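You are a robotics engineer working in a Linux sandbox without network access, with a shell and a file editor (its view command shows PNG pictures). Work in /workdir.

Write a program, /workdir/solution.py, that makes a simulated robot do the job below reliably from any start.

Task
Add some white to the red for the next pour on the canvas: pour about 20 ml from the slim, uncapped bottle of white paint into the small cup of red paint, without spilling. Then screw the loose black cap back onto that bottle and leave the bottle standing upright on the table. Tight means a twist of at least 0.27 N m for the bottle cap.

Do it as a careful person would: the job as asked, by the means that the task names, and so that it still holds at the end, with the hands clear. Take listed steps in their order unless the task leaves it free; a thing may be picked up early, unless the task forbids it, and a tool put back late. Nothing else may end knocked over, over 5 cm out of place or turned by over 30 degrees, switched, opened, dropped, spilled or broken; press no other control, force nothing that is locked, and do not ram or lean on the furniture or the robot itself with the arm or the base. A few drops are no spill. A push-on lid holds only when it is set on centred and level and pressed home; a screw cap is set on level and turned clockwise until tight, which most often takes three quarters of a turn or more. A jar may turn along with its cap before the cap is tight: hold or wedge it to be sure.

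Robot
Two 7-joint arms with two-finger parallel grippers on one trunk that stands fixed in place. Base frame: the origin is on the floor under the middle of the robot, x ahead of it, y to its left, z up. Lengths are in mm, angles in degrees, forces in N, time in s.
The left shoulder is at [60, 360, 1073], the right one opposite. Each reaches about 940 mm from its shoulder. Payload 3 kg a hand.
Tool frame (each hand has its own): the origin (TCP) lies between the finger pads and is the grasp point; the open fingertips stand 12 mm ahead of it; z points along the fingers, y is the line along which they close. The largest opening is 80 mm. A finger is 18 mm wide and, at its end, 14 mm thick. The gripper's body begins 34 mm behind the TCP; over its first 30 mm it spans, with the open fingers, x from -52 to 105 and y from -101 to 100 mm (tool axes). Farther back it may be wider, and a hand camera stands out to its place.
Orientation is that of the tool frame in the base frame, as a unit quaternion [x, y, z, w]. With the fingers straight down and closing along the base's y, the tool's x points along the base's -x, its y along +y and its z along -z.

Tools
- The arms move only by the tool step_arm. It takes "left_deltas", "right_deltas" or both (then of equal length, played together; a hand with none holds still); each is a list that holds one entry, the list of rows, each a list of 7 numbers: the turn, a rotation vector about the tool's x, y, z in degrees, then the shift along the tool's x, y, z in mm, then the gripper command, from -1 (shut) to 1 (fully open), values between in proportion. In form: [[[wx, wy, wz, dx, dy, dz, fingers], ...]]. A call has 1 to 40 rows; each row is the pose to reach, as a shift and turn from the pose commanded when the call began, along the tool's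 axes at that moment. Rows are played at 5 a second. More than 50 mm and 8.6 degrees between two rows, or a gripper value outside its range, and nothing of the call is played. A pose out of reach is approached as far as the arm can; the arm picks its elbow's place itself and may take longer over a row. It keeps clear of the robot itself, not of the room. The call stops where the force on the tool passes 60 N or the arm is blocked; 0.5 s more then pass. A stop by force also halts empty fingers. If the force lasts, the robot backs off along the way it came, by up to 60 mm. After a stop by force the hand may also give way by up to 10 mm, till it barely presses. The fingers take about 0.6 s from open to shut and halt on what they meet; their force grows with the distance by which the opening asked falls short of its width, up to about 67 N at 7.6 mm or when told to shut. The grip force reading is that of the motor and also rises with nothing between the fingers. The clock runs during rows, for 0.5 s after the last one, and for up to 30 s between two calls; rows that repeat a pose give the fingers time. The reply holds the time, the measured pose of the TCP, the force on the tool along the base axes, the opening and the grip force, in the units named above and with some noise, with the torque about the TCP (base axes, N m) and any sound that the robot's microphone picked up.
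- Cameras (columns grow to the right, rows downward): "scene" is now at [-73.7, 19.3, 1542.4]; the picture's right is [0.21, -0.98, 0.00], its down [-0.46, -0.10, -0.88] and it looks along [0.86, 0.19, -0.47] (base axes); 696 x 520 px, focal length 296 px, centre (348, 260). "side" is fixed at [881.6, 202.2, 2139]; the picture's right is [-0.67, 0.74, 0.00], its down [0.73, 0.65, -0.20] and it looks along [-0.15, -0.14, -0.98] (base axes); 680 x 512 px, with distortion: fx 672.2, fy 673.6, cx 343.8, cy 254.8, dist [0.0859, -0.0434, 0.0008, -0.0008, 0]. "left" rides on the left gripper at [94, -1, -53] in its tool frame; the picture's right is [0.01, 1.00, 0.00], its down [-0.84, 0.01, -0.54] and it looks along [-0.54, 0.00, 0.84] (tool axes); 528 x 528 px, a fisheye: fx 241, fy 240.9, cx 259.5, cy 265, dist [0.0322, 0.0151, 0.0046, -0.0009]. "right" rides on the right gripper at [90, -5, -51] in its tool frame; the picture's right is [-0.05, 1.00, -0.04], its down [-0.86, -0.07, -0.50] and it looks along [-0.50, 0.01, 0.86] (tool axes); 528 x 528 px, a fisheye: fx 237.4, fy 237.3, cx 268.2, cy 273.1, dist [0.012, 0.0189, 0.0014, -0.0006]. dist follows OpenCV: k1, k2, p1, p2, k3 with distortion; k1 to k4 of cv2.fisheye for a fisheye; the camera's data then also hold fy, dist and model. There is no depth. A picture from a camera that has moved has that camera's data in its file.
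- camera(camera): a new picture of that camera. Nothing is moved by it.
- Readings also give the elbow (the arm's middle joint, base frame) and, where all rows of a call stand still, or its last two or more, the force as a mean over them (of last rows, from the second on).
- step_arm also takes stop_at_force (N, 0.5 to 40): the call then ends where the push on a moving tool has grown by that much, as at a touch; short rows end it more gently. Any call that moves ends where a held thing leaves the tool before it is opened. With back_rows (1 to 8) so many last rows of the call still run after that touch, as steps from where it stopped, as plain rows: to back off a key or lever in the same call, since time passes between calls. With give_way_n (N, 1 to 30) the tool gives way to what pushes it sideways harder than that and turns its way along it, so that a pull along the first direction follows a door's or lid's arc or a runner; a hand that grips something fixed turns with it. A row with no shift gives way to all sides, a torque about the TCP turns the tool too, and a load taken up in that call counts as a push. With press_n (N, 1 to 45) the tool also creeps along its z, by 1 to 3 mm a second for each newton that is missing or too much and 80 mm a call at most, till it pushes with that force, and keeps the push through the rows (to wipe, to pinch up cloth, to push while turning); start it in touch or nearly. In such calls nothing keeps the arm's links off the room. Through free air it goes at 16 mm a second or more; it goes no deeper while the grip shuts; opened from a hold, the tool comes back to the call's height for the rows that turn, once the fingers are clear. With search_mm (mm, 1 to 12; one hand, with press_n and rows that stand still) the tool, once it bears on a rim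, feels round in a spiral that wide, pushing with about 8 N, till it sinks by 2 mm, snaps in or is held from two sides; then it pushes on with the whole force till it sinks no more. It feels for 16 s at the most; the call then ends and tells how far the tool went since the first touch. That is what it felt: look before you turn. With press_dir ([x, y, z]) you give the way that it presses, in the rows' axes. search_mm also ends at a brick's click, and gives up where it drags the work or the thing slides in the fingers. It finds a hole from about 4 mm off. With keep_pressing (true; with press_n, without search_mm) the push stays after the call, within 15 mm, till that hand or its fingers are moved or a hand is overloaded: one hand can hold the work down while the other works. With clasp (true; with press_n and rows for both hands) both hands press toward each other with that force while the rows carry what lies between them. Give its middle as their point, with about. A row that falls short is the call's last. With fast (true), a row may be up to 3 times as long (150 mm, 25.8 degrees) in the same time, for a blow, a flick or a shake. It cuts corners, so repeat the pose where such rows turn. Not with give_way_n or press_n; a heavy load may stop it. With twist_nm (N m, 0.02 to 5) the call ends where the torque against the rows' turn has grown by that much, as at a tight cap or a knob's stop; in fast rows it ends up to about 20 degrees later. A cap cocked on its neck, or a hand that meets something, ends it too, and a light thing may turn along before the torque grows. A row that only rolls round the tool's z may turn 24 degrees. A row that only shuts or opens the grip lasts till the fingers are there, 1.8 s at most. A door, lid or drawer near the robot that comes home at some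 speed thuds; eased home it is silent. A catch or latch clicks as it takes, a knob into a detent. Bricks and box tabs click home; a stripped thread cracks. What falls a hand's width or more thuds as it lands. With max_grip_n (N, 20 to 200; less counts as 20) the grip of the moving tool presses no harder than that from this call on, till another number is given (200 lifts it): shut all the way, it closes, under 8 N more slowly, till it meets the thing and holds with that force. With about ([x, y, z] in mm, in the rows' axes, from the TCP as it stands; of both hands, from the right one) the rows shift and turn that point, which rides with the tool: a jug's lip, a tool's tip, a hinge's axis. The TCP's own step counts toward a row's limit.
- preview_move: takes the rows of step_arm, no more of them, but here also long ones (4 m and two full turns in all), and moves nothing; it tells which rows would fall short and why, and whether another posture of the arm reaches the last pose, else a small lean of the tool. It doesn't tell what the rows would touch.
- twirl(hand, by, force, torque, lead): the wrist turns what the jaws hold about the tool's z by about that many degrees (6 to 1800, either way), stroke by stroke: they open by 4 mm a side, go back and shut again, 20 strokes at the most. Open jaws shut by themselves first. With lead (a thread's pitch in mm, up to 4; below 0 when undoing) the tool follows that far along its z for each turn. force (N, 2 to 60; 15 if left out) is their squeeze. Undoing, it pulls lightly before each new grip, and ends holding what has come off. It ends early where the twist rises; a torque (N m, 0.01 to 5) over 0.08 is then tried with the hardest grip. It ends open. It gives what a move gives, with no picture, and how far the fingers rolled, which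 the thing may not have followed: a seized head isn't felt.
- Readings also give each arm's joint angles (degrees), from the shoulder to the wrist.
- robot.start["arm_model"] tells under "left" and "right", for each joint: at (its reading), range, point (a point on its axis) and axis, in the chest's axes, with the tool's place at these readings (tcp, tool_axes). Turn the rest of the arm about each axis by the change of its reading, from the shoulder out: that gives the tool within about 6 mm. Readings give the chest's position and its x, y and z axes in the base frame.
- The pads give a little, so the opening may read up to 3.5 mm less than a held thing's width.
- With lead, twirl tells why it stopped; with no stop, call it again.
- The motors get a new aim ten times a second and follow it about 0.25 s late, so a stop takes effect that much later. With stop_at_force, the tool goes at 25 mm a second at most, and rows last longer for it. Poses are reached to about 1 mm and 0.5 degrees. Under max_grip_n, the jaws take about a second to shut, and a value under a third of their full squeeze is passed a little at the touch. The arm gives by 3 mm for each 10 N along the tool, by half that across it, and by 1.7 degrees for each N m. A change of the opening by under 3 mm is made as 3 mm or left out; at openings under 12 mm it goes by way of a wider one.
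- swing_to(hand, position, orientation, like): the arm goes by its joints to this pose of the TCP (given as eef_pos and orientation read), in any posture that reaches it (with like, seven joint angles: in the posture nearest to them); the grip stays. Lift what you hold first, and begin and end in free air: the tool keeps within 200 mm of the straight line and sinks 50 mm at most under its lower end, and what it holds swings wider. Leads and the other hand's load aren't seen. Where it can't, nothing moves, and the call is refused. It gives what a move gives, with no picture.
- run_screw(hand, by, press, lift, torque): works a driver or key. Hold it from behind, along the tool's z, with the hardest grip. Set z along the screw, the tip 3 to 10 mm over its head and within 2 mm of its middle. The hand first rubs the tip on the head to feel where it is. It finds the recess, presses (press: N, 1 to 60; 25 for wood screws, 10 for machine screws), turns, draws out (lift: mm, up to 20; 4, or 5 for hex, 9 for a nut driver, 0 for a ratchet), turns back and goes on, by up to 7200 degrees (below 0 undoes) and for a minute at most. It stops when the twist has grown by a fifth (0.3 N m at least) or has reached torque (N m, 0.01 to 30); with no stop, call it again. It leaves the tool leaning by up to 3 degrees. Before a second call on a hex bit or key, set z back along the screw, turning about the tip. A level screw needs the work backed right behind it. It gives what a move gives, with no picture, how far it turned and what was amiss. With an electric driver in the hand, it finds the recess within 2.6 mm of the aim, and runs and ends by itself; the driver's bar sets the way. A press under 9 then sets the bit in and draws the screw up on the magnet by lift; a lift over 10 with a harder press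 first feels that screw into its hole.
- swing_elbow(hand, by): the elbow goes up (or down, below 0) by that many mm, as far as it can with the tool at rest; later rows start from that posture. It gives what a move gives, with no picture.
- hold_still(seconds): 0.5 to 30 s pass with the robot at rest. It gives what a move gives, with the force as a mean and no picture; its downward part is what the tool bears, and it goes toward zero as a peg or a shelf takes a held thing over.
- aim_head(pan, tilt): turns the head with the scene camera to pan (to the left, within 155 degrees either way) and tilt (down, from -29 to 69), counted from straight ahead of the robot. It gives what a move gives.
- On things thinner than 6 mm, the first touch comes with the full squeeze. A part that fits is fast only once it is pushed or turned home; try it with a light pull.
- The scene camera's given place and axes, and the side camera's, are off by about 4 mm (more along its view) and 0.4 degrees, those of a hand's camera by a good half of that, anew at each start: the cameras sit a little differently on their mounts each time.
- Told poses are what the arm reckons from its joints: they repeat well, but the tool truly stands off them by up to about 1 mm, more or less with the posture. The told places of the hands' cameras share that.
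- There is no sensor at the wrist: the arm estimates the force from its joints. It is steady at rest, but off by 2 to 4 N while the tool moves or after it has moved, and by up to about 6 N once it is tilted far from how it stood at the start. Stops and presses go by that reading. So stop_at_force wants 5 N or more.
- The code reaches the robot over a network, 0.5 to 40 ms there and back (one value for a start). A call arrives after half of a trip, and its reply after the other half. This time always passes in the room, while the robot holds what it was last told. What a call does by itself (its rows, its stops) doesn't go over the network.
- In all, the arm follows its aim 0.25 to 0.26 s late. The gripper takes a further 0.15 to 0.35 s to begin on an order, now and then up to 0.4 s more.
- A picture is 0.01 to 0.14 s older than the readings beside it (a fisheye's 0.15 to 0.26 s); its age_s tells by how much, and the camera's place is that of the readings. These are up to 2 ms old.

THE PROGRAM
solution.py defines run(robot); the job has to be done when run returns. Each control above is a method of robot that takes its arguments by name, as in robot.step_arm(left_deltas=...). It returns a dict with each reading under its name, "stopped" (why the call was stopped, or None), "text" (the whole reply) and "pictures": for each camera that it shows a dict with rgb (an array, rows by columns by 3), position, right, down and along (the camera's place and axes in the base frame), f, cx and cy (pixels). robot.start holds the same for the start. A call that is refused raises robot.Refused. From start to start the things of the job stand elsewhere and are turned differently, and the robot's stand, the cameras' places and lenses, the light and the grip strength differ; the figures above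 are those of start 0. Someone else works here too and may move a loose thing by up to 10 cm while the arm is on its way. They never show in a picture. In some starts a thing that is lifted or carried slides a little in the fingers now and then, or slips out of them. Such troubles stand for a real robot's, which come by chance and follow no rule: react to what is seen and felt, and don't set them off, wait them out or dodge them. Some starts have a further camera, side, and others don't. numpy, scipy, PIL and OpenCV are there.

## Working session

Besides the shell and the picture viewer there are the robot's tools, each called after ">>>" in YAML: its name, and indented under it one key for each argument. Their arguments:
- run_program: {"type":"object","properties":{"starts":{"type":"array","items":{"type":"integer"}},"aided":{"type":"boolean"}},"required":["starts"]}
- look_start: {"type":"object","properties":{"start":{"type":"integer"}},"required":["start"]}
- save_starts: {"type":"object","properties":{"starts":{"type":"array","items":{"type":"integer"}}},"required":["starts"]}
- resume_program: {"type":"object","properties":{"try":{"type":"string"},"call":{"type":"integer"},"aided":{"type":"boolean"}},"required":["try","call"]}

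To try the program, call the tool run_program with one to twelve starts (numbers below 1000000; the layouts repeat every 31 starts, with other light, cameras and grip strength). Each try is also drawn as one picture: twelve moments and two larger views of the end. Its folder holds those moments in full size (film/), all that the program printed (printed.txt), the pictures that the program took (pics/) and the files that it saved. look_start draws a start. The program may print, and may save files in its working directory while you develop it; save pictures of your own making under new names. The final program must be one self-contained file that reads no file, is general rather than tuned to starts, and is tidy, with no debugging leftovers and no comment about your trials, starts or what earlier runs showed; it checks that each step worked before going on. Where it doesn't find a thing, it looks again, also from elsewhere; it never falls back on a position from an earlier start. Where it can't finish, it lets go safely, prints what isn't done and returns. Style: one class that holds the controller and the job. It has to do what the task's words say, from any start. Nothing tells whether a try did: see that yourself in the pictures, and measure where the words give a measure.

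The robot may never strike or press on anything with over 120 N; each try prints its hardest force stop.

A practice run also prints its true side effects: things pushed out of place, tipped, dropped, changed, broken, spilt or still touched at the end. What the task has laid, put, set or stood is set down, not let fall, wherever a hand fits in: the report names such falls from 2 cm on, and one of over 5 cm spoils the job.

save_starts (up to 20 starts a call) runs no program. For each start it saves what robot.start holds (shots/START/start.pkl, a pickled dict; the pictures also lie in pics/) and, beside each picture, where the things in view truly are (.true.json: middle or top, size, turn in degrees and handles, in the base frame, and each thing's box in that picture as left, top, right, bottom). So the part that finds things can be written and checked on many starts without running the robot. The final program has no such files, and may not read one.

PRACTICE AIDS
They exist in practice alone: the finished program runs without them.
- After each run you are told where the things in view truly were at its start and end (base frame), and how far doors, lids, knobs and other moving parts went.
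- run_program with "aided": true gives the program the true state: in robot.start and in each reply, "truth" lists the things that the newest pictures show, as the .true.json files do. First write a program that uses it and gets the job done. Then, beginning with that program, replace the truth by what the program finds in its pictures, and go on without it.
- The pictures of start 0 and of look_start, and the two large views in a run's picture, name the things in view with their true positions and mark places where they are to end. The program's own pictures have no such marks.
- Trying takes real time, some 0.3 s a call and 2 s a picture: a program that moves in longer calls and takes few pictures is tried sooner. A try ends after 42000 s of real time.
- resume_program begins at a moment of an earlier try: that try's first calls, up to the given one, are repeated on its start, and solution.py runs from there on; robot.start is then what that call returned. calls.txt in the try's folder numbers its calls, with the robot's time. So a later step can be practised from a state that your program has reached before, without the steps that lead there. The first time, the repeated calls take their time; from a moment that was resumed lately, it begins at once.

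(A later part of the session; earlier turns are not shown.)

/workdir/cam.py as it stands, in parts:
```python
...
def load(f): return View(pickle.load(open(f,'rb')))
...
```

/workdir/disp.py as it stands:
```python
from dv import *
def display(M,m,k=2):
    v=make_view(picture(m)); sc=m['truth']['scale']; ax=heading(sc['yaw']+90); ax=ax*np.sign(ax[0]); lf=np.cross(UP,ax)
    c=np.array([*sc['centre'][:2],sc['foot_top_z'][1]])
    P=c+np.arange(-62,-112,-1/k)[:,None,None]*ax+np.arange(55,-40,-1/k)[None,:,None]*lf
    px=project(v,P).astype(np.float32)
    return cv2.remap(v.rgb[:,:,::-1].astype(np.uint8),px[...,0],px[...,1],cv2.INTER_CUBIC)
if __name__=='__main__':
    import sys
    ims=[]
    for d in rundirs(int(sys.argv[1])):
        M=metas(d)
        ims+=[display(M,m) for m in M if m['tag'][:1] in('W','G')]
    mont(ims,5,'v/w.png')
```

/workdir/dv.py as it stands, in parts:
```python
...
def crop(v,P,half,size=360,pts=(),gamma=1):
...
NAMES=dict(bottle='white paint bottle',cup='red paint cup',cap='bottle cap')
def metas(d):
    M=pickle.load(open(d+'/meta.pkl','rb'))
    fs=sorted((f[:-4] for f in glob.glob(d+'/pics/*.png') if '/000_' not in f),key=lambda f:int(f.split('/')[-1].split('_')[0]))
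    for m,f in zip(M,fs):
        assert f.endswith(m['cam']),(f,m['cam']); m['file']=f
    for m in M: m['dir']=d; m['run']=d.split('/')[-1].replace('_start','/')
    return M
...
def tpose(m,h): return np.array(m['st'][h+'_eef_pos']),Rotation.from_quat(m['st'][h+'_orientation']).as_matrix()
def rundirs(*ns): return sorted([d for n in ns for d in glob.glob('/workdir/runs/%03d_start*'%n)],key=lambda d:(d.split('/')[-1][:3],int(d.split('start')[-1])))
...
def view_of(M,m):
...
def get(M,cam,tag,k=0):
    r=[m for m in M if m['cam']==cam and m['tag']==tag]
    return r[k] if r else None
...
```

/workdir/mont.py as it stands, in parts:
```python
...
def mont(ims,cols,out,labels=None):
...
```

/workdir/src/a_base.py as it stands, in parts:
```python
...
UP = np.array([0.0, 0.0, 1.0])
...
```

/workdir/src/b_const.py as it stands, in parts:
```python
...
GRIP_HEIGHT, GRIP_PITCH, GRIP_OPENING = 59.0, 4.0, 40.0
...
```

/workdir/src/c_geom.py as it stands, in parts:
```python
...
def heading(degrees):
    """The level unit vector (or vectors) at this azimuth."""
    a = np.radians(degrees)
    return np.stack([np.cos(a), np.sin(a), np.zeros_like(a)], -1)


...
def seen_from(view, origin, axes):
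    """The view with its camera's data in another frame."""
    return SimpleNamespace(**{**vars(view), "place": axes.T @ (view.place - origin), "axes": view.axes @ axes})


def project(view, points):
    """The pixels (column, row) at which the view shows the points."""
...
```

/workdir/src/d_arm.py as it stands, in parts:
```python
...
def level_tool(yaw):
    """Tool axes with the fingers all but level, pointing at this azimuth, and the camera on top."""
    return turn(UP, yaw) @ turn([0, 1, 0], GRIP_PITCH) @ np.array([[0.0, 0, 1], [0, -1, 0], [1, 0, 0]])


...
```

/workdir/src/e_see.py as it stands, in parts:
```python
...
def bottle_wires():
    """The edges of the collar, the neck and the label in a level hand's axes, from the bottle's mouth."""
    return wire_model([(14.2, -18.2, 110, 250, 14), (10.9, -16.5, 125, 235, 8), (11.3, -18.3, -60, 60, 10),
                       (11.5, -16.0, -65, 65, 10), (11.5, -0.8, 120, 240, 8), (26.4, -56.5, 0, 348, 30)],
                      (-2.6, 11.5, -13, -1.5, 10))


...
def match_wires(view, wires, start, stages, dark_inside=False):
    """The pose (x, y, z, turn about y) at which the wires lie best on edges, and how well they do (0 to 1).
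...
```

```bash
cd /workdir && cat src/q_cap.py dev/trace.py dev/nopour.py dev/weigh.py dv.py ed.py lg
```

```text
    # ------------------------------------------------------------ capping

    def close_bottle(self):
        """Screw the cap onto the bottle, which the left hand holds standing on the table."""
        self.hold_bottle()
        if not self.cap_on:
            if self.cap is not None and self.plan_cap_grasp(self.cap, alone=True).lean:
                self.cap_room = WIDE_ROOM
            self.move_bottle("wait")
        for _ in range(5):
            if not self.cap_on and self.take_cap():
                if self.from_above([self.bottle])[0] < -3:
                    self.move_bottle("screw")
                self.seat_cap()
            if self.cap_on and self.tighten_cap():
                return
        raise RuntimeError("the cap didn't go on")

    def holds_cap(self):
        return self.opening["right"] == 0 and abs(self.gap("right") - 2 * CAP_RADIUS) < 4

    def carry_cap(self, place, tool=None, step=30.0):
        """Move the right hand. Returns whether the cap is still in it."""
        self.play("right", self.line("right", place, tool, step, 6))
        if self.holds_cap() and self.off_aim("right", (place, self.aim["right"][1]))[0] > 8:
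            raise RuntimeError("the right hand didn't get where it was sent with the cap")
        return self.holds_cap()

    def clear_right_hand(self):
        if self.opening["right"] < 46:
            self.fingers("right", 46)
        if self.table is not None:
            self.rise("right", OVERHEAD + 15)
        self.opening["right"] = 80.0
        self.park("right")

    def feel_table(self, place, tool):
        """Lower the right hand till it, or the cap in it, meets the table. Returns whether it did."""
        self.settle("right", place + (FINGER_AHEAD + CAP_HEIGHT + 8) * UP, tool)
        return self.touch_down("right", CAP_HEIGHT + 16) and self.pose("right")[0][2] < self.table + FINGER_AHEAD + 10

    def take_cap(self):
        """Pick up the cap. Returns whether the right hand holds it, fingers straight down."""
        self.rise("right", OVERHEAD)
        self.opening["right"] = 80.0
        self.find_cap()
        if self.cap is None:
            raise RuntimeError("the cap isn't to be seen")
        plan = self.plan_cap_grasp(self.cap)
        if plan.merit < -3:
            self.park("right")
            self.cap_room = max(self.cap_room + 30, WIDE_ROOM)
            self.move_bottle("wait")
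            return False
        tool = down_tool(plan.yaw, plan.lean)
        self.move("right", self.over_cap(self.cap), tool)
        self.move("right", self.cap + 120 * UP)
        top, score = find_disc(self.look("right"), self.cap + CAP_HEIGHT * UP, 15)
        if score < 0.3:
            return False
        self.cap, self.opening["right"] = self.on_table(top), 56.0
        if not self.feel_table(self.cap, tool):
            return False
        self.settle("right", np.array([*self.cap[:2], self.pose("right")[0][2] + 4]), tool)
        self.fingers("right", 0)
        if not (self.holds_cap() and self.carry_cap(self.cap + 120 * UP, step=15)
                and self.carry_cap(self.over_cap(self.cap))):
            self.fingers("right", 56)
            return False
        if plan.lean:
            self.bring_cap_nearer(plan)
        return not plan.lean

    def bring_cap_nearer(self, plan):
        """Put the cap, which the leaning hand holds, where that hand can come straight down on it."""
        spots = self.free_spots[(apart(self.free_spots, self.bottle) > 110) & (apart(self.free_spots, self.cup) > 90)]
        for spot in spots[np.argsort(apart(spots, self.arms["right"].points[0]))[:60:3]]:
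            upright = self.plan_cap_grasp(spot)
            if not upright.lean and min(upright.merit, self.plan_cap_grasp(spot, [(plan.yaw, plan.lean)]).merit) > 0:
                self.put_cap_down(spot, plan)
                return
        raise RuntimeError("there is no room to take the cap from above")

    def put_cap_down(self, spot, plan):
        tool = down_tool(plan.yaw, plan.lean)
        if all(self.carry_cap(stop, tool) for stop in (self.over_cap(spot), spot + 120 * UP, spot + 40 * UP)):
            self.feel_table(spot, tool)
            self.release("right")
            self.fingers("right", 56)
            self.cap = spot

    def seat_cap(self):
        """Centre the held cap over the neck by the left hand's camera, and feel it down onto it."""
        self.check_grip()
        place, frame = self.hand_frame("left")
        mouth, tool = place + frame @ self.mouth, down_tool(self.grip_yaw + STROKE / 2)
        aim = mouth + (CAP_HEIGHT + 7) * UP
        if not (self.carry_cap(mouth + (OVERHEAD - BOTTLE_HEIGHT) * UP, tool) and self.carry_cap(aim, step=12)):
            return
        for _ in range(2):
            rim = self.see_cap(seen_from(self.look("left"), *self.hand_frame("left")), self.mouth + 6 * UP, 3.3, 6)
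            if rim is not None:
                aim = self.pose("right")[0] + frame @ ((self.mouth + 4 * UP - rim) * [0.35, 1, 1])
                self.settle("right", aim, tool)
        self.touch_down("right", CAP_SEATED + 12)
        if aim[2] - self.pose("right")[0][2] < CAP_SEATED:
            self.play("right", [self.aim["right"]] * 5, press_n=8, search_mm=5)
            self.aim["right"] = self.pose("right")
        self.cap_on = aim[2] - self.pose("right")[0][2] > CAP_SEATED
        if self.holds_cap() and not self.cap_on:
            raise RuntimeError("the cap doesn't sink onto the neck")

    def tighten_cap(self):
        """Turn the cap stroke by stroke. Returns whether it is both tight and all the way down."""
        place = self.pose("right")[0]
        if self.opening["right"] > 0:
            origin, frame = self.hand_frame("left")
            place, self.opening["right"] = origin + frame @ self.mouth + 6 * UP, 46.0
            self.move("right", place + (OVERHEAD - BOTTLE_HEIGHT) * UP, down_tool(self.grip_yaw + STROKE / 2))
        tight = False
        for stroke in range(11):
            self.move("right", place, down_tool(self.grip_yaw + STROKE / 2), step=15, swing=8)
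            reply = self.call("twirl", hand="right", by=STROKE, force=20, lead=3, torque=TIGHT if stroke < 8 else 0.3)
            self.aim["right"], self.opening["right"] = self.pose("right"), 46.0
            tight = "torque asked for" in (reply["stopped"] or "")
            if tight:
                break
            place = place - min(0.5, max(0, 3 - 0.5 * stroke)) * UP
        self.clear_right_hand()
        rim = self.see_cap(seen_from(self.look("left"), *self.hand_frame("left")), self.mouth - CAP_SEATED * UP, 13, 5)
        self.cap_on = rim is not None
        return tight and self.cap_on and self.mouth[2] - rim[2] > CAP_HOME - 1.5

    # ------------------------------------------------------------ the whole

    def leave_bottle(self):
        """Let go of the bottle and see that it stays standing."""
        if self.holder:
            hand = self.release_bottle()
            self.back_off(hand)
            self.sight_bottle(hand)
        self.let_go()

    def do(self):
        """Go through the steps. After a setback the hands let go, the table is surveyed anew and the step repeated."""
        steps = [("pouring the white paint", self.pour), ("screwing the cap on", self.close_bottle),
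                 ("leaving the bottle standing", self.leave_bottle)]
        for attempt in range(ATTEMPTS):
            try:
                if attempt:
                    self.let_go()
                self.survey()
                while steps:
                    steps[0][1]()
                    steps.pop(0)
                print(f"Done: about {self.poured:.0f} ml poured, the cap is tight and the bottle stands.")
                return
            except (RuntimeError, self.robot.Refused) as setback:
                print(f"Setback in {steps[0][0]}: {setback}")
        try:
            self.let_go()
        except (RuntimeError, self.robot.Refused) as setback:
            print(f"The hands couldn't be cleared: {setback}")
        print("Not done: " + ", ".join(name for name, _ in steps) + f" (about {self.poured:.0f} ml poured).")


def run(robot):
    PaintJob(robot).do()


import pickle, traceback, time, functools
_J = []; ATTEMPTS = 3
def _short(x):
    if isinstance(x, SimpleNamespace): return '<view>' if hasattr(x, 'rgb') else '{' + ' '.join(f'{k}={_short(v)}' for k, v in vars(x).items() if k != 'posture') + '}'
    if isinstance(x, np.ndarray): return '[' + ' '.join('%.1f' % v for v in x) + ']' if x.ndim == 1 and x.size < 8 else ('%.2f' % x if x.ndim == 0 else '<a>')
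    if isinstance(x, (float, np.floating)): return '%.2f' % x
    if isinstance(x, (tuple, list)): return '(' + ' '.join(map(_short, x)) + ')' if len(x) < 5 else '<l>'
    return '<f>' if callable(x) else str(x)
def _log(*a):
    s = _J[0]; print(s.ncall, s.state['time_s'], *[_short(x) for x in a], file=s.logf, flush=True)
def _traced(f, enter, args=True):
    @functools.wraps(f)
    def g(*a, **k):
        s = _J[0]; b = [x for x in a if x is not s] if args else []
        if enter: _log('>', f.__name__, *b)
        s.stack.append(f.__name__)
        try: r = f(*a, **k)
        except Exception as e:
            if enter: _log('!', f.__name__, repr(e)[:200])
            raise
        finally: s.stack.pop()
        if r is not None or not enter: _log('  =', f.__name__, r)
        return r
    return g
for _n in 'find_standing find_disc match_wires find_rim paint_depth volume_between front_edge camera_offset'.split():
    globals()[_n] = _traced(globals()[_n], False)
for _n in 'plan_grasp plan_pour plan_stand plan_cap_grasp see_cap see_paint sight_bottle check_grip'.split():
    setattr(PaintJob, _n, _traced(getattr(PaintJob, _n), False))
for _n in ('survey find_cap take_bottle grip_bottle stand_bottle move_bottle release_bottle let_go pour go_to_cup let_flow tip close_bottle take_cap '
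           'feel_table touch_down bring_cap_nearer put_cap_down seat_cap tighten_cap leave_bottle measure_paint').split():
    setattr(PaintJob, _n, _traced(getattr(PaintJob, _n), True))
NAMES = dict(bottle='white paint bottle', cup='red paint cup', cap='bottle cap')
class Dev(PaintJob):
    def __init__(s, robot):
        s.T = {}; s.ncall = 0; s.meta = []; s.logf = open('log.txt', 'w'); s.stack = []; s.t0 = time.time(); _J[:] = [s]
        super().__init__(robot)
    def call(s, control, **kw):
        r = super().call(control, **kw); s.ncall += 1
        ex = [l[:130] for l in r['text'].split('\n') if l and (not l.startswith(('left', 'right', 'chest', 'head', 'time')) or 'hand' in l)]
        if ex and control != 'camera':
            h = kw.get('hand') or ('left' if 'left_deltas' in kw else 'right'); _log('    ', control, str(ex), s.pose(h)[0], np.array(s.state[h + '_force']), s.gap(h))
        if control == 'camera':
            seen = [t['name'] for t in r.get('truth') or []]; s.T.update({t['name']: t for t in r.get('truth') or []}); cam = kw['camera']
            s.meta.append(dict(n=s.ncall, cam=cam, tag=s.stack[-1] if s.stack else '', stack=list(s.stack), truth=dict(s.T), seen=seen,
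                               job={k: v for k, v in vars(s).items() if k in ('table', 'bottle', 'cup', 'cap', 'mouth', 'lean', 'flow_tilt', 'grip_yaw', 'cap_on', 'holder', 'wrist_side', 'lifted', 'first_depth', 'poured')},
                               st={k: v for k, v in s.state.items() if k not in ('pictures', 'truth', 'text', 'arm_model')}))
            pickle.dump(s.meta, open('meta.pkl', 'wb'))
            _log('pic', len(s.meta), 'r%d' % (time.time() - s.t0), cam, *([s.pose(cam)[0], s.gap(cam)] if cam in HANDS else []),
                 *['%s%s t%s' % (k, s.T[n]['centre'], s.T[n]['tilt']) for k, n in NAMES.items() if n in seen])
        return r
    def map_table(s, views):
        super().map_table(views); _log('map', s.table, len(s.clutter), len(s.covered_spots), len(s.free_spots))
        pickle.dump((s.table, s.clutter, s.covered_spots, s.free_spots, s.bottle, s.cup, s.camera_offsets, s.colour_casts), open('map.pkl', 'wb'))
def run(robot):
    j = Dev(robot); t0 = time.time()
    try: j.do(); _log('real', time.time() - t0)
    except Exception: traceback.print_exc(limit=-3); _log(traceback.format_exc())

def _no_flow(s, plan, wanted): s.first_depth += 7.4
Dev.let_flow = _no_flow

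class Weigh(Dev):
    def pic(s, cam, tag, wait=1.5):
        if wait: s.call('hold_still', seconds=wait)
        s.stack.append(tag); s.call('camera', camera=cam); s.stack.pop()
    def ft(s, n):
        t = s.T[NAMES[n]]; return np.array([*t['centre'][:2], t['foot_top_z'][0]], float)
    def transfer(s, name, dest, tag, stay=False):
        h = 'right'; height, pitch, opening = dict(bottle=(80, 4, 40), cup=(36, 24, 56))[name]
        b = s.ft(name)
        tool = lambda p, bend: turn(UP, s.bearing(h, p) - bend) @ turn([0, 1, 0], pitch - 4) @ level_tool(0)
        R = tool(b, 15); g = b + height * UP; pre = g - 70 * R[:, 2]
        if s.aim[h][1][2, 2] < -0.7:
            q, _ = arm_reach(s.arms[h], s.level_posture(h, g, 1)[None], (pre + 200 * UP)[None], R[None], 30); s.swing(h, pre + 200 * UP, R, q[0])
        elif np.linalg.norm(s.aim[h][0] - pre) > 30: s.move(h, pre + 160 * UP, R)
        s.move(h, pre, R); s.play(h, s.line(h, g, None, 15, 3)); s.fingers(h, opening); s.play(h, s.line(h, g + 75 * UP, None, 12, 3))
        R2 = tool(dest, 15)
        s.play(h, s.line(h, dest + (height + 65) * UP, R2, 20, 3)); s.play(h, s.line(h, dest + (height + 10) * UP, R2, 15, 3)); s.touch_down(h, 20); s.release(h)
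        for _ in range(4):
            s.pic(h, '', 0)
            if abs((s.ft(name) - s.pose(h)[0]) @ R2[:, 1]) < 4.5: break
            _log('STUCK', name); s.fingers(h, opening); s.release(h)
        s.fingers(h, 80)
        s.play(h, s.line(h, s.aim[h][0] - 70 * R2[:, 2], None, 15, 3)); s.pic(h, tag)
        if not stay: s.shift(h, 170 * UP)
    def read_on(s, n=1):
        for _ in range(n):
            try: d = s.see_paint()[0]
            except RuntimeError as e: _log('!', e); d = 99
        return d
    def ramp(s, plan, start, rise, dt):
        s.tip(plan, 84, 4); d0 = s.see_paint()[0]; s.tip(plan, start, 3); t = s.state['time_s']
        while plan.tilt < 105:
            if d0 - s.read_on() > rise: break
            if s.state['time_s'] - t > dt: s.tip(plan, plan.tilt + 1, 2); t = s.state['time_s']
    def back(s, plan):
        s.tip(plan, LOOK_TILT, 8); s.read_on(2); s.tip(plan, 0, 6)
        for w in (0.5, 2, 3, 4): s.pic('left', 'level', w)
    def go(s):
        h = 'right'
        s.survey(); s.hold_bottle(); s.lift_bottle(); plan = s.go_to_cup(); s.read_on()
        mode = int(abs(s.robot.start['pictures']['left']['cx']) * 10) % 6; _log('MODE', mode)
        s.ramp(plan, 91, (2.0, 3.2, 4.2)[mode % 3], 1.9); last = plan.tilt; s.back(plan)
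        if mode >= 3 or mode == 0:
            s.tip(plan, 84, 6); s.tip(plan, last + 1, 3); s.read_on(3); s.tip(plan, last + 2, 3); s.read_on(3); s.back(plan)
        s.stand_bottle(np.array([760, -150, s.table]), 0, 22); s.check_grip(); s.leave_bottle()
        s.hover(h, (680, -100, 1080)); s.look(h)
        sc = s.T['scale']; ax = heading(sc['yaw'] + 90); ax = ax * np.sign(ax[0])
        spot = np.array([*sc['centre'][:2], sc['foot_top_z'][1]]) - 45 * ax
        s.transfer('bottle', spot, 'Wbottle', True); s.transfer('bottle', np.array([780, -345, s.table]), ''); s.transfer('cup', spot, 'Wcup')
        s.park(h); s.pic(h, '', 0)
def run(robot):
    j = Weigh(robot)
    try: j.go()
    except Exception: traceback.print_exc(limit=-2); _log(traceback.format_exc())
import pickle,glob,os,json
exec(compile(''.join(open(f).read() for f in sorted(glob.glob('/workdir/src/*.py'))),'/workdir/solution.py','exec'))
from mont import mont
np.set_printoptions(precision=2,suppress=True,linewidth=200)
def in_tool(v,st,h):
    R=Rotation.from_quat(st[h+'_orientation']).as_matrix(); t=np.array(st[h+'_eef_pos'])
    w=SimpleNamespace(**vars(v)); w.place=R.T@(v.place-t); w.axes=v.axes@R; return w
def crop(v,P,half,size=360,pts=(),gamma=1):
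    u=project(v,np.array(P,float)); k=size/(2*half)
    M=np.array([[k,0,size/2-k*u[0]],[0,k,size/2-k*u[1]]])
    im=cv2.warpAffine(np.clip(v.rgb[:,:,::-1],0,255).astype(np.uint8),M,(size,size),flags=cv2.INTER_CUBIC)
    if gamma!=1: im=(255*(im/255.)**gamma).astype(np.uint8)
    for i,Q in enumerate(pts):
        for q in project(v,Q).reshape(-1,2):
            q=(q-u)*k+size/2
            if 0<=q[0]<size-1 and 0<=q[1]<size-1: im[int(round(q[1])),int(round(q[0]))]=[(0,255,0),(255,255,0),(0,255,255),(255,0,255)][i%4]
    return im
def layouts():
    L={}
    for i in sorted(int(d) for d in os.listdir('shots')):
        T=L.setdefault(i%31,{})
        for f in glob.glob(f'shots/{i}/pics/*.true.json'):
            for t in json.load(open(f))['things']: T.setdefault(t['name'],t)
    return L
def foot(t): return np.array([*t['centre'][:2],t['foot_top_z'][0]+0.0])
NAMES=dict(bottle='white paint bottle',cup='red paint cup',cap='bottle cap')
def metas(d):
    M=pickle.load(open(d+'/meta.pkl','rb'))
    fs=sorted((f[:-4] for f in glob.glob(d+'/pics/*.png') if '/000_' not in f),key=lambda f:int(f.split('/')[-1].split('_')[0]))
    for m,f in zip(M,fs):
        assert f.endswith(m['cam']),(f,m['cam']); m['file']=f
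    for m in M: m['dir']=d; m['run']=d.split('/')[-1].replace('_start','/')
    return M
def picture(m):
    b=m['file']; p=json.load(open(b+'.json')); p['rgb']=cv2.imread(b+'.png')[:,:,::-1]; return p
def tpose(m,h): return np.array(m['st'][h+'_eef_pos']),Rotation.from_quat(m['st'][h+'_orientation']).as_matrix()
def rundirs(*ns): return sorted([d for n in ns for d in glob.glob('/workdir/runs/%03d_start*'%n)],key=lambda d:(d.split('/')[-1][:3],int(d.split('start')[-1])))
_off={}
def offsets(M):
    d=M[0]['dir']
    if d not in _off:
        o={}
        for h in HANDS:
            for m in M:
                if m['cam']==h and m['st'][h+'_finger_gap']>79:
                    r=camera_offset(in_tool(make_view(picture(m)),m['st'],h),m['st'][h+'_finger_gap'])
                    if r is not None: o[h]=r; break
        _off[d]=o
    return _off[d]
def view_of(M,m):
    v=make_view(picture(m))
    c=m['cam']
    if c in HANDS:
        v.place=v.place+tpose(m,c)[1]@offsets(M)[c]; v.valid=clear_sight(in_tool(v,m['st'],c),m['st'][c+'_finger_gap'])
    if (m['dir'],c) not in _cast:
        first=[x for x in M if x['cam']==c][0]
        if first is m: _cast[m['dir'],c]=colour_cast(v)
        else: view_of(M,first)
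    add_planes(v,_cast[m['dir'],c])
    return v
_cast={}
def get(M,cam,tag,k=0):
    r=[m for m in M if m['cam']==cam and m['tag']==tag]
    return r[k] if r else None
def true(m,k): return foot(m['truth'][NAMES[k]])
def topview(v,z,xs=np.arange(1100,540,-2.),ys=np.arange(560,-420,-2.)):
    px=project(v,grid(xs,ys,[z])[:,:,0]).astype(np.float32)
    return cv2.remap(np.clip(v.rgb[:,:,::-1],0,255).astype(np.uint8),px[...,0],px[...,1],cv2.INTER_LINEAR)
import re
def sub(f,old,new):
    s=open('/workdir/src/'+f).read(); assert s.count(old)==1,(f,old,s.count(old)); open('/workdir/src/'+f,'w').write(s.replace(old,new))
def fn(f,name,new):
    """replace a def (method or function) by new text"""
    s=open('/workdir/src/'+f).read(); m=re.search(r'^( *)def %s\('%name,s,re.M); ind=len(m.group(1))
    lines=s[m.start():].split('\n'); k=1
    while k<len(lines) and (not lines[k].strip() or len(lines[k])-len(lines[k].lstrip())>ind): k+=1
    while not lines[k-1].strip(): k-=1
    open('/workdir/src/'+f,'w').write(s[:m.start()]+new.strip('\n')+'\n'+'\n'.join(lines[k:]))
#!/bin/bash
# lg run start [grep pattern]
cat /workdir/runs/$(printf %03d $1)_start$2/log.txt | grep -v "check_grip None\|sight_bottle None" | sed "s/the force on the tool changed by as much as was asked; the commanded pose[^]]*\]/FORCE/; s/\.00\?\b//g" | grep -E "${3:-.}" | cut -c1-${W:-160}
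```

```bash
cd /workdir && cat t16.py t17.py mont.py pl.py; ls runs | tr '\n' ' ' | cut -c1-3000
```

```text
from dv import *
V=pickle.load(open('v/levels.pkl','rb'))
R=25.6
def level(view,mouth,lean):
    out=heading(np.linspace(-100,100,60)); wires=(R*out,np.cross(UP,out))
    start=mouth-turn([0,1,0],lean)@((BOTTLE_HEIGHT-25)*UP)
    pose,score=match_wires(view,wires,[*start,0],[((2,1,20,0),(1,0.5,0.5,1)),((1,0.4,1.5,0),(0.2,0.2,0.15,1))])
    return pose[:3]-mouth+BOTTLE_HEIGHT*UP,score,pose[:3]
last=None
for x in V:
    if x['run']!=last: print('\n',x['run'],end=': '); last=x['run']; af=False
    if x['after'] and not af: print('||',end=' '); af=True
    p,s,q=level(x['v'],x['mouth'],x['lean']); print('%.1f(%.1f %.2f)'%(p[2],q[0],s),end=' ')
from disp import *
R=25.6
def level(view,mouth,lean):
    out=heading(np.linspace(-70,70,50)); wires=(R*out,np.cross(UP,out))
    pose,score=match_wires(view,wires,[2,0,25-GRIP_HEIGHT,0],[((0,1,20,0),(1,0.5,0.5,1)),((0,0.4,1,0),(0.2,0.2,0.1,1))])
    return pose[2]+GRIP_HEIGHT,score
ims=[];lab=[]
for d in rundirs(23):
    M=metas(d); print(M[0]['run'],end=': '); last=0
    for m in M:
        if m['tag']=='see_paint' and last!='see_paint': print('|',end=' ')
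        last=m['tag']
        if m['tag'] in('check_grip','level'):
            p,T=tpose(m,'left'); print('%.1f(%.1f)'%level(seen_from(view_of(M,m),p,T@level_tool(0).T),0,0),end=' ')
        if m['tag'][:1]=='W': ims.append(display(M,m,1.4)); lab.append(M[0]['run'][4:]+m['tag'][1])
    print()
mont(ims,8,'v/w.png',lab)
import sys,cv2,numpy as np
def mont(ims,cols,out,labels=None):
    h=max(i.shape[0] for i in ims); w=max(i.shape[1] for i in ims)
    rows=(len(ims)+cols-1)//cols
    M=np.zeros((rows*h,cols*w,3),np.uint8)
    for k,i in enumerate(ims):
        r,c=divmod(k,cols)
        if i.ndim==2: i=np.dstack([i]*3)
        M[r*h:r*h+i.shape[0],c*w:c*w+i.shape[1]]=i
        if labels: cv2.putText(M,str(labels[k]),(c*w+4,r*h+16),0,0.5,(0,255,255),1)
    cv2.imwrite(out,M)
if __name__=='__main__':
    out=sys.argv[1]; cols=int(sys.argv[2])
    mont([cv2.imread(f) for f in sys.argv[3:]],cols,out,[f[-28:] for f in sys.argv[3:]])
import sys,re,glob
for d in sorted(glob.glob('/workdir/runs/%03d_start*'%int(sys.argv[1])),key=lambda d:int(d.split('start')[-1])):
    if len(sys.argv)>2 and d.split('start')[-1] not in sys.argv[2:]: continue
    out=[];real=''
    for l in open(d+'/log.txt'):
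        m=re.search(r'> tip .*\} (\S+) ',l)
        if m: out.append('<%d>'%float(m.group(1)))
        m=re.search(r'= paint_depth (\S+)',l)
        if m: out.append('%.1f'%float(m.group(1)) if m.group(1)!='None' else 'None')
        if ' real ' in l: real=l.split()[-1]
    print(d.split('start')[-1],'real',real,' '.join(out)[:700])
004_start22 005_start22 006_start22 007_start22 008_start1 008_start22 008_start5 008_start9 009_start22 010_start22 011_start0 011_start10 011_start11 011_start12 011_start13 011_start14 011_start2 011_start3 011_start4 011_start6 011_start7 011_start8 012_start15 012_start16 012_start17 012_start18 012_start19 012_start20 012_start21 012_start23 012_start24 012_start25 012_start26 012_start27 013_start26 014_start10 014_start13 014_start14 014_start16 014_start17 014_start20 014_start22 014_start25 014_start26 014_start4 014_start6 014_start8 015_start10 016_start10 016_start13 016_start16 016_start17 016_start20 016_start22 016_start25 016_start26 016_start4 016_start6 017_start26 018_start26 019_start0 019_start1 019_start12 019_start14 019_start20 019_start28 019_start29 019_start3 019_start30 019_start4 019_start5 019_start9 020_start0 020_start11 020_start12 020_start16 020_start2 020_start20 020_start22 020_start25 020_start27 020_start3 020_start4 020_start7 021_start11 022_start11 022_start2 022_start27 022_start42 023_start120 023_start151 023_start182 023_start213 023_start244 023_start27 023_start58 023_start89 
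```

View /workdir/v/b1.png

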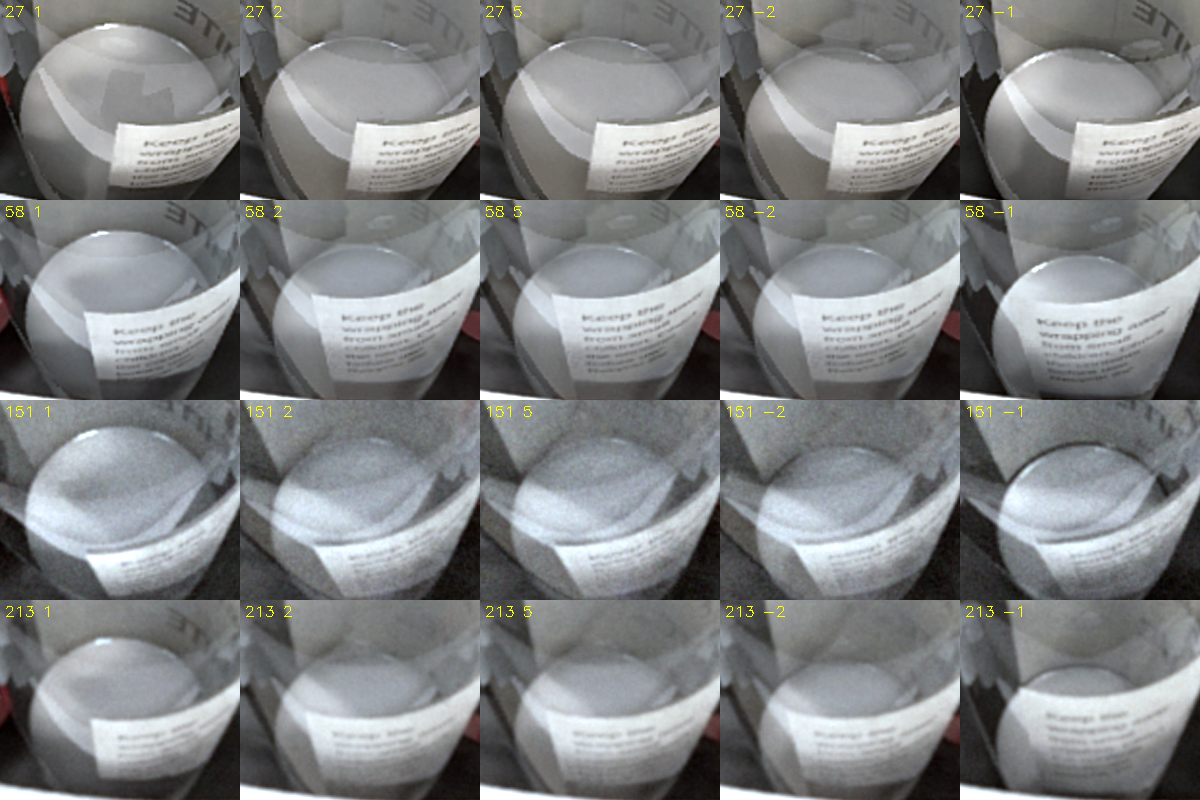

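View /workdir/v/b2.png

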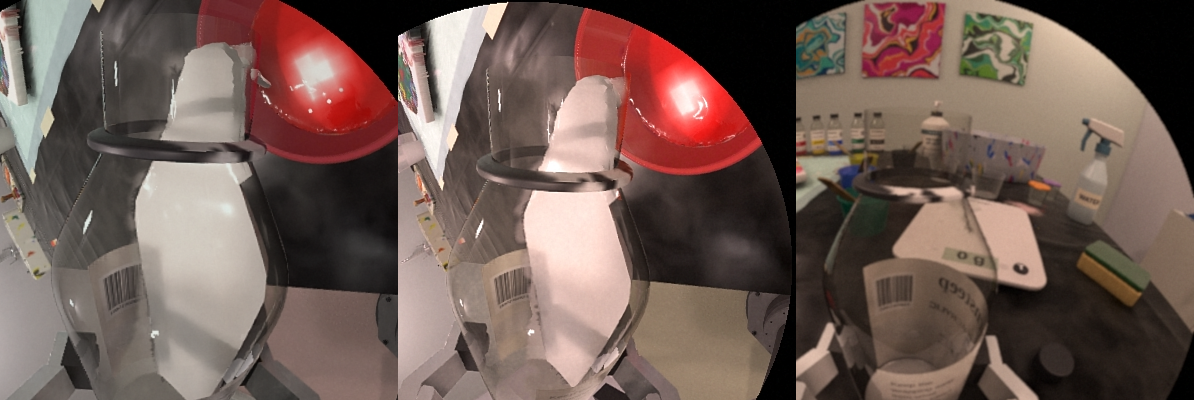

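```bash
cd /workdir && cat > t19.py <<'E'
from dv import *
M=metas(rundirs(23)[0])
print(M[30]['st'].keys())
for m in M:
    if m['tag'] in('see_paint',):
        s=m['st']; print(s['time_s'],{k:v for k,v in s.items() if 'left' in k and ('force' in k or 'torque' in k)},s['left_eef_pos'])
E
python3 t19.py | cut -c1-260 | head -40
```

```text
dict_keys(['stopped', 'time_s', 'left_eef_pos', 'left_orientation', 'left_force', 'left_torque', 'left_finger_gap', 'left_finger_force', 'left_joint angles', 'left_elbow', 'right_eef_pos', 'right_orientation', 'right_force', 'right_torque', 'right_finger_gap',
56.4 {'left_force': [1.7, -1.2, 1.9], 'left_torque': [-0.34, 0.15, -0.01], 'left_finger_force': 32.5, 'left_mean force': [1.61, -1.36, 2.13]} [695.9, 91.1, 891.2]
59.4 {'left_force': [1.6, -0.1, 0.5], 'left_torque': [-0.35, 0.02, -0.02], 'left_finger_force': 32.8, 'left_mean force': [2.33, 0.44, 0.4]} [687.1, 94.2, 889.3]
61.7 {'left_force': [0.7, -0.1, -0.5], 'left_torque': [-0.33, -0.1, 0.02], 'left_finger_force': 33.2, 'left_mean force': [0.61, -0.16, -0.23]} [687.8, 93.3, 897.1]
62.8 {'left_force': [0.5, -0.2, -0.1], 'left_torque': [-0.34, -0.1, 0.0], 'left_finger_force': 32.8, 'left_mean force': [0.61, -0.18, -0.24]} [687.8, 93.3, 897.1]
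64.7 {'left_force': [0.1, 0.0, 0.4], 'left_torque': [-0.43, -0.07, -0.06], 'left_finger_force': 33.1, 'left_mean force': [0.13, 0.05, 0.14]} [687.8, 93.6, 898.3]
65.8 {'left_force': [0.0, -0.1, 0.2], 'left_torque': [-0.39, -0.07, -0.07], 'left_finger_force': 33.0, 'left_mean force': [0.1, 0.03, 0.12]} [687.8, 93.6, 898.3]
67.6 {'left_force': [0.4, -0.6, 0.4], 'left_torque': [-0.32, -0.01, -0.01], 'left_finger_force': 32.8, 'left_mean force': [0.43, -0.73, 0.26]} [688.2, 93.5, 900.0]
68.7 {'left_force': [0.5, -0.6, 0.2], 'left_torque': [-0.29, 0.0, 0.0], 'left_finger_force': 32.4, 'left_mean force': [0.41, -0.74, 0.27]} [688.2, 93.4, 900.0]
70.6 {'left_force': [0.7, -1.0, -0.8], 'left_torque': [-0.28, -0.23, 0.05], 'left_finger_force': 33.3, 'left_mean force': [0.78, -1.06, -0.81]} [688.3, 93.4, 901.2]
71.7 {'left_force': [0.9, -1.0, -0.8], 'left_torque': [-0.28, -0.22, 0.07], 'left_finger_force': 32.9, 'left_mean force': [0.79, -1.03, -0.8]} [688.3, 93.4, 901.3]
73.6 {'left_force': [0.1, -0.5, 0.1], 'left_torque': [-0.3, -0.15, -0.13], 'left_finger_force': 32.9, 'left_mean force': [0.15, -0.58, 0.07]} [689.0, 92.5, 902.3]
74.7 {'left_force': [0.2, -0.7, 0.0], 'left_torque': [-0.27, -0.15, -0.12], 'left_finger_force': 33.1, 'left_mean force': [0.16, -0.58, 0.07]} [689.0, 92.5, 902.4]
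76.5 {'left_force': [0.6, -1.2, -0.4], 'left_torque': [-0.29, 0.01, -0.11], 'left_finger_force': 33.3, 'left_mean force': [0.46, -1.16, -0.17]} [689.1, 92.5, 903.4]
77.7 {'left_force': [0.5, -1.0, 0.0], 'left_torque': [-0.35, 0.02, -0.12], 'left_finger_force': 32.8, 'left_mean force': [0.44, -1.21, -0.11]} [689.1, 92.5, 903.4]
79.7 {'left_force': [-0.1, -0.7, -0.7], 'left_torque': [-0.3, -0.13, 0.11], 'left_finger_force': 32.8, 'left_mean force': [-0.1, -0.81, -0.72]} [689.4, 92.4, 904.6]
82.3 {'left_force': [1.6, -0.2, -0.7], 'left_torque': [-0.5, -0.08, -0.1], 'left_finger_force': 33.4, 'left_mean force': [1.61, -0.5, -0.66]} [692.8, 89.4, 889.9]
83.5 {'left_force': [1.5, -0.4, -0.6], 'left_torque': [-0.5, -0.09, -0.09], 'left_finger_force': 33.3, 'left_mean force': [1.6, -0.46, -0.73]} [692.8, 89.4, 889.9]
104.1 {'left_force': [-0.6, -0.9, -0.9], 'left_torque': [-0.2, -0.27, -0.08], 'left_finger_force': 33.1, 'left_mean force': [-0.37, -1.03, -0.98]} [690.1, 92.0, 905.8]
105.2 {'left_force': [-0.3, -1.1, -0.9], 'left_torque': [-0.17, -0.24, -0.07], 'left_finger_force': 32.8, 'left_mean force': [-0.39, -1.03, -0.95]} [690.1, 92.0, 905.8]
106.4 {'left_force': [-0.4, -1.0, -0.9], 'left_torque': [-0.18, -0.26, -0.09], 'left_finger_force': 33.0, 'left_mean force': [-0.44, -1.05, -0.9]} [690.1, 92.0, 905.8]
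108.2 {'left_force': [-0.3, -1.5, 0.0], 'left_torque': [-0.43, -0.04, -0.03], 'left_finger_force': 32.8, 'left_mean force': [-0.49, -1.46, -0.19]} [690.4, 91.5, 907.3]
109.4 {'left_force': [-0.4, -1.5, -0.4], 'left_torque': [-0.4, -0.05, -0.03], 'left_finger_force': 32.5, 'left_mean force': [-0.48, -1.46, -0.14]} [690.4, 91.5, 907.3]
110.5 {'left_force': [-0.5, -1.5, -0.1], 'left_torque': [-0.42, -0.05, -0.04], 'left_finger_force': 32.9, 'left_mean force': [-0.45, -1.46, -0.09]} [690.4, 91.5, 907.3]
113.2 {'left_force': [1.1, -0.4, -0.3], 'left_torque': [-0.36, -0.16, 0.06], 'left_finger_force': 32.7, 'left_mean force': [1.0, -0.44, -0.43]} [693.0, 89.4, 889.4]
114.3 {'left_force': [1.1, -0.3, -0.4], 'left_torque': [-0.38, -0.16, 0.04], 'left_finger_force': 32.3, 'left_mean force': [1.05, -0.4, -0.44]} [693.0, 89.4, 889.4]
```

View /workdir/v/w.png

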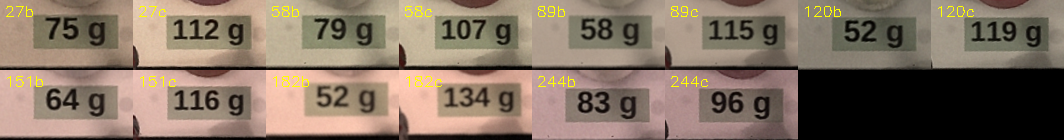

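```bash
cd /workdir && cat > t19.py <<'E'
from dv import *
for d in rundirs(20,23):
    M=metas(d); D=[];Rr=[];fl=[]
    P=[m for m in M if m['tag']=='see_paint']
    for a,b in zip(P,P[1:]):
        sa,sb=a['st'],b['st']
        if 'right_mean force' in sa: Rr.append(np.subtract(sb['right_mean force'],sa['right_mean force']))
        if b['n']-a['n']==2:
            df=np.subtract(sb['left_mean force'],sa['left_mean force']); D.append(df)
            tilt=np.degrees(np.arccos((tpose(a,'left')[1]@level_tool(0).T)[2,2]))
            if tilt>90: fl.append('%.0f:%+.0f'%(tilt,df[2]*100))
    D=np.array(D); Rr=np.array(Rr)
    if len(D): print(M[0]['run'],'xy sd %.3f'%(D[:,:2].std()/2**.5),'right',Rr.std(0)/2**.5*100 if len(Rr) else '',' '.join(fl)[:150])
M=metas(rundirs(23)[0])
for m in M:
    if m['tag']=='level': print(m['st']['time_s'],m['st']['left_mean force'],m['st'].get('right_mean force'))
E
python3 t19.py
```

```text
020/0 xy sd 0.033 right [4.66 2.24 4.65] 90:+1 91:+1 93:+1 93:+1 94:-7 95:+2 96:+3 97:+1
020/2 xy sd 0.007 right [4.73 6.51 5.05] 90:+1 91:+0 93:+0 93:+2 94:+0 95:+0 97:+1 97:+1 98:+3 99:+3 100:+2 101:+3 102:+0 103:+3 103:+3
020/3 xy sd 0.020 right [10.96 18.64 16.92] 91:+0 92:-2 92:-1 94:-3 95:+2 96:+0 97:+2 97:-1 99:+1 100:+3
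020/4 xy sd 0.015 right [15.86  7.48  7.55] 90:+0 91:-2 93:-1 93:-2 94:-1 95:+1 96:-1 97:+5 98:+6 99:+2 100:+3
020/7 xy sd 0.023 right [16.12 20.86 17.74] 90:+4 91:+2 92:-1 93:-2 94:+0 95:+1 96:+3 97:+3 98:+2 99:+1 99:-1 100:+0 101:+2 102:+4 103:+1 104:+1 105:+5 106:+0 107:-2 108:+0 109:+0 110:-8 111:+0 
020/11 xy sd 0.024 right [8.99 6.3  9.14] 90:-1 91:+2 92:+5 93:-2 94:+0 95:+2 96:+4 97:+1 98:+5 99:+1 100:+3 102:+2 102:+0
020/12 xy sd 0.012 right [6.2  5.57 6.49] 91:+3 92:-2 93:+0 94:+2 95:+1 96:+2 97:+3 98:+2 99:+0 100:+0
020/16 xy sd 0.015 right [4.   7.24 4.32] 91:+1 92:-1 93:+2 94:+1 95:-1 96:+1 97:+0 98:+2 99:+1 100:+1 101:+5 101:+1 101:-2
020/20 xy sd 0.012 right [11.5   9.63 12.87] 90:-2 91:+2 92:-1 93:+1 94:-2 95:+3 96:+4 97:+6 98:+5 99:+2
020/22 xy sd 0.033 right [ 5.4   6.63 11.86] 91:+0 92:+3 93:+2 94:+1 95:+2 96:+1 97:+2 98:+4 98:+4 99:+2
020/25 xy sd 0.011 right [12.69  3.66 10.45] 91:-1 92:+0 93:-4 94:+1 95:+3 96:+2 97:+1 98:+1 99:-1 99:+3
020/27 xy sd 0.032 right [19.96 21.23 28.9 ] 91:-2 92:+3 93:-15 94:+3 95:+3 96:+2 97:+4 98:+4 98:+4 98:+4 99:+1 100:+9
023/27 xy sd 0.018 right [39.79 23.36 19.08] 91:-1 93:-2 93:+1 95:+1 95:+0 96:+6 98:+3 98:+5 99:+5 99:+5
023/58 xy sd 0.011 right [11.12  9.04  7.75] 91:+0 92:+1 93:+3 94:+0 95:+0 96:+0 97:+3 98:+2
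023/89 xy sd 0.029 right [ 6.89 12.36  3.71] 92:+3 93:+2 94:-4 95:+21 96:+2 97:+2 98:+2 99:+0 100:+6 102:+2 102:+0 103:-2 103:+5
023/120 xy sd 0.013 right [6.73 4.98 8.35] 91:+3 92:+2 92:+1 94:+1 94:+3 96:-1 97:+3 98:+4 99:+3 100:+7 101:+1 102:-2 104:-3 104:+2 104:+0 104:+2
023/151 xy sd 0.015 right [29.58 27.43 40.5 ] 91:-1 92:-1 93:-1 94:+2 95:+1 96:+2 97:+2 98:+2 100:+2 100:+4 101:+5 101:+1
023/182 xy sd 0.011 right [5.41 4.76 6.26] 91:+1 92:+1 93:-1 94:+0 95:+4 96:+4 97:+4 98:+3 99:+5 100:+2 101:+5 102:+1 103:+0 104:+1
023/213 xy sd 0.043 right [16.5   7.07  4.55] 91:-3 92:-2 93:+3 94:+0 95:+1 96:-14 97:+2 98:+6 100:+4 100:+1 101:+2 101:+2
023/244 xy sd 0.011 right [12.69 18.87 25.27] 91:-3 92:+0 93:+0 94:-4 95:+0 96:+2 97:+2 98:+4
87.3 [2.39, -2.25, -0.02] [0.24, -0.07, -1.14]
89.9 [2.41, -2.26, -0.05] [0.21, -0.08, -1.11]
93.4 [2.43, -2.32, -0.09] [0.19, -0.12, -1.13]
98.0 [2.43, -2.32, -0.06] [0.2, -0.11, -1.16]
118.2 [1.32, -1.64, -0.83] [0.53, -1.98, -1.68]
120.7 [1.3, -1.66, -0.78] [0.54, -1.98, -1.68]
124.3 [1.33, -1.66, -0.78] [0.56, -1.95, -1.69]
128.8 [1.34, -1.73, -0.81] [0.52, -1.93, -1.74]
```

```bash
cd /workdir && cat > t20.py <<'E'
from dv import *
V=[]
for d in rundirs(19,20,22,23):
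    M=metas(d); k=0; last=''
    for m in M:
        if m['tag']=='see_paint' and last!='see_paint': k+=1
        last=m['tag']
        if m['cam']=='left' and m['tag'] in('check_grip','level') and not m['job']['cap_on']:
            p,T=tpose(m,'left'); v=seen_from(view_of(M,m),p,T@level_tool(0).T); del v.white,v.red
            v.rgb=v.rgb.astype(np.float16); v.grey=v.grey.astype(np.float16); v.valid=v.valid.astype(np.uint8)
            V.append(dict(run=m['run'],k=k,v=v,job=m['job'],tag=m['tag'],stack=m['stack'],p=p,F=T@level_tool(0).T,t=m['st']['time_s'],truth=m['truth'].get(NAMES['bottle']),seen=NAMES['bottle'] in m['seen']))
pickle.dump(V,open('v/levels.pkl','wb')); print(len(V)); print(V[-1]['truth'])
E
time python3 t20.py
cat > lv.py <<'E'
from dv import *
V=pickle.load(open('v/levels.pkl','rb'))
for x in V:
    for n in('rgb','grey','valid'): setattr(x['v'],n,getattr(x['v'],n).astype(np.float32))
def pose_of(x):
    return match_wires(x['v'],bottle_wires(),[*x['job']['mouth'],x['job']['lean']],[((8,0.7,8,0),(2,0.7,0.7,1)),((2,0.5,1,10),(1,0.5,0.5,2)),((0.5,0.25,0.25,1),(0.25,0.25,0.25,0.5))])
def unwrap(v,R=25.4,x=2,y=0):
    az=np.arange(-180,180,1.25); z=np.arange(50,0,-0.3)
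    P=np.array([x,y,-GRIP_HEIGHT])+R*heading(az)[None]+z[:,None,None]*UP
    px=project(v,P).astype(np.float32)
    im=cv2.remap(v.rgb[:,:,::-1],px[...,0],px[...,1],cv2.INTER_CUBIC)
    return np.clip(im*235/np.percentile(im,97),0,255).astype(np.uint8)
E
cat > t21.py <<'E'
from lv import *
ims=[];lab=[]
for r in sorted({x['run'] for x in V if x['run'][:3]=='020'}):
    X=[x for x in V if x['run']==r]
    for x in ([x for x in X if x['k']==0][-1:]+[x for x in X if x['k']>0][:1]):
        im=crop(x['v'],[2,0,-30],62,200).astype(float); ims.append(np.clip(im*235/np.percentile(im,97),0,255).astype(np.uint8)); lab.append(r[4:])
mont(ims,6,'v/c1.png',lab)
E
python3 t21.py
```

```text
409
{'name': 'white paint bottle', 'centre': [761.0, -150.0, 872.0], 'size': [54.0, 54.0, 153.0], 'yaw': 28.0, 'tilt': 0, 'foot_top_z': [795.0, 948.0]}
real	0m21.793s
user	0m17.366s
sys	0m3.633s
```

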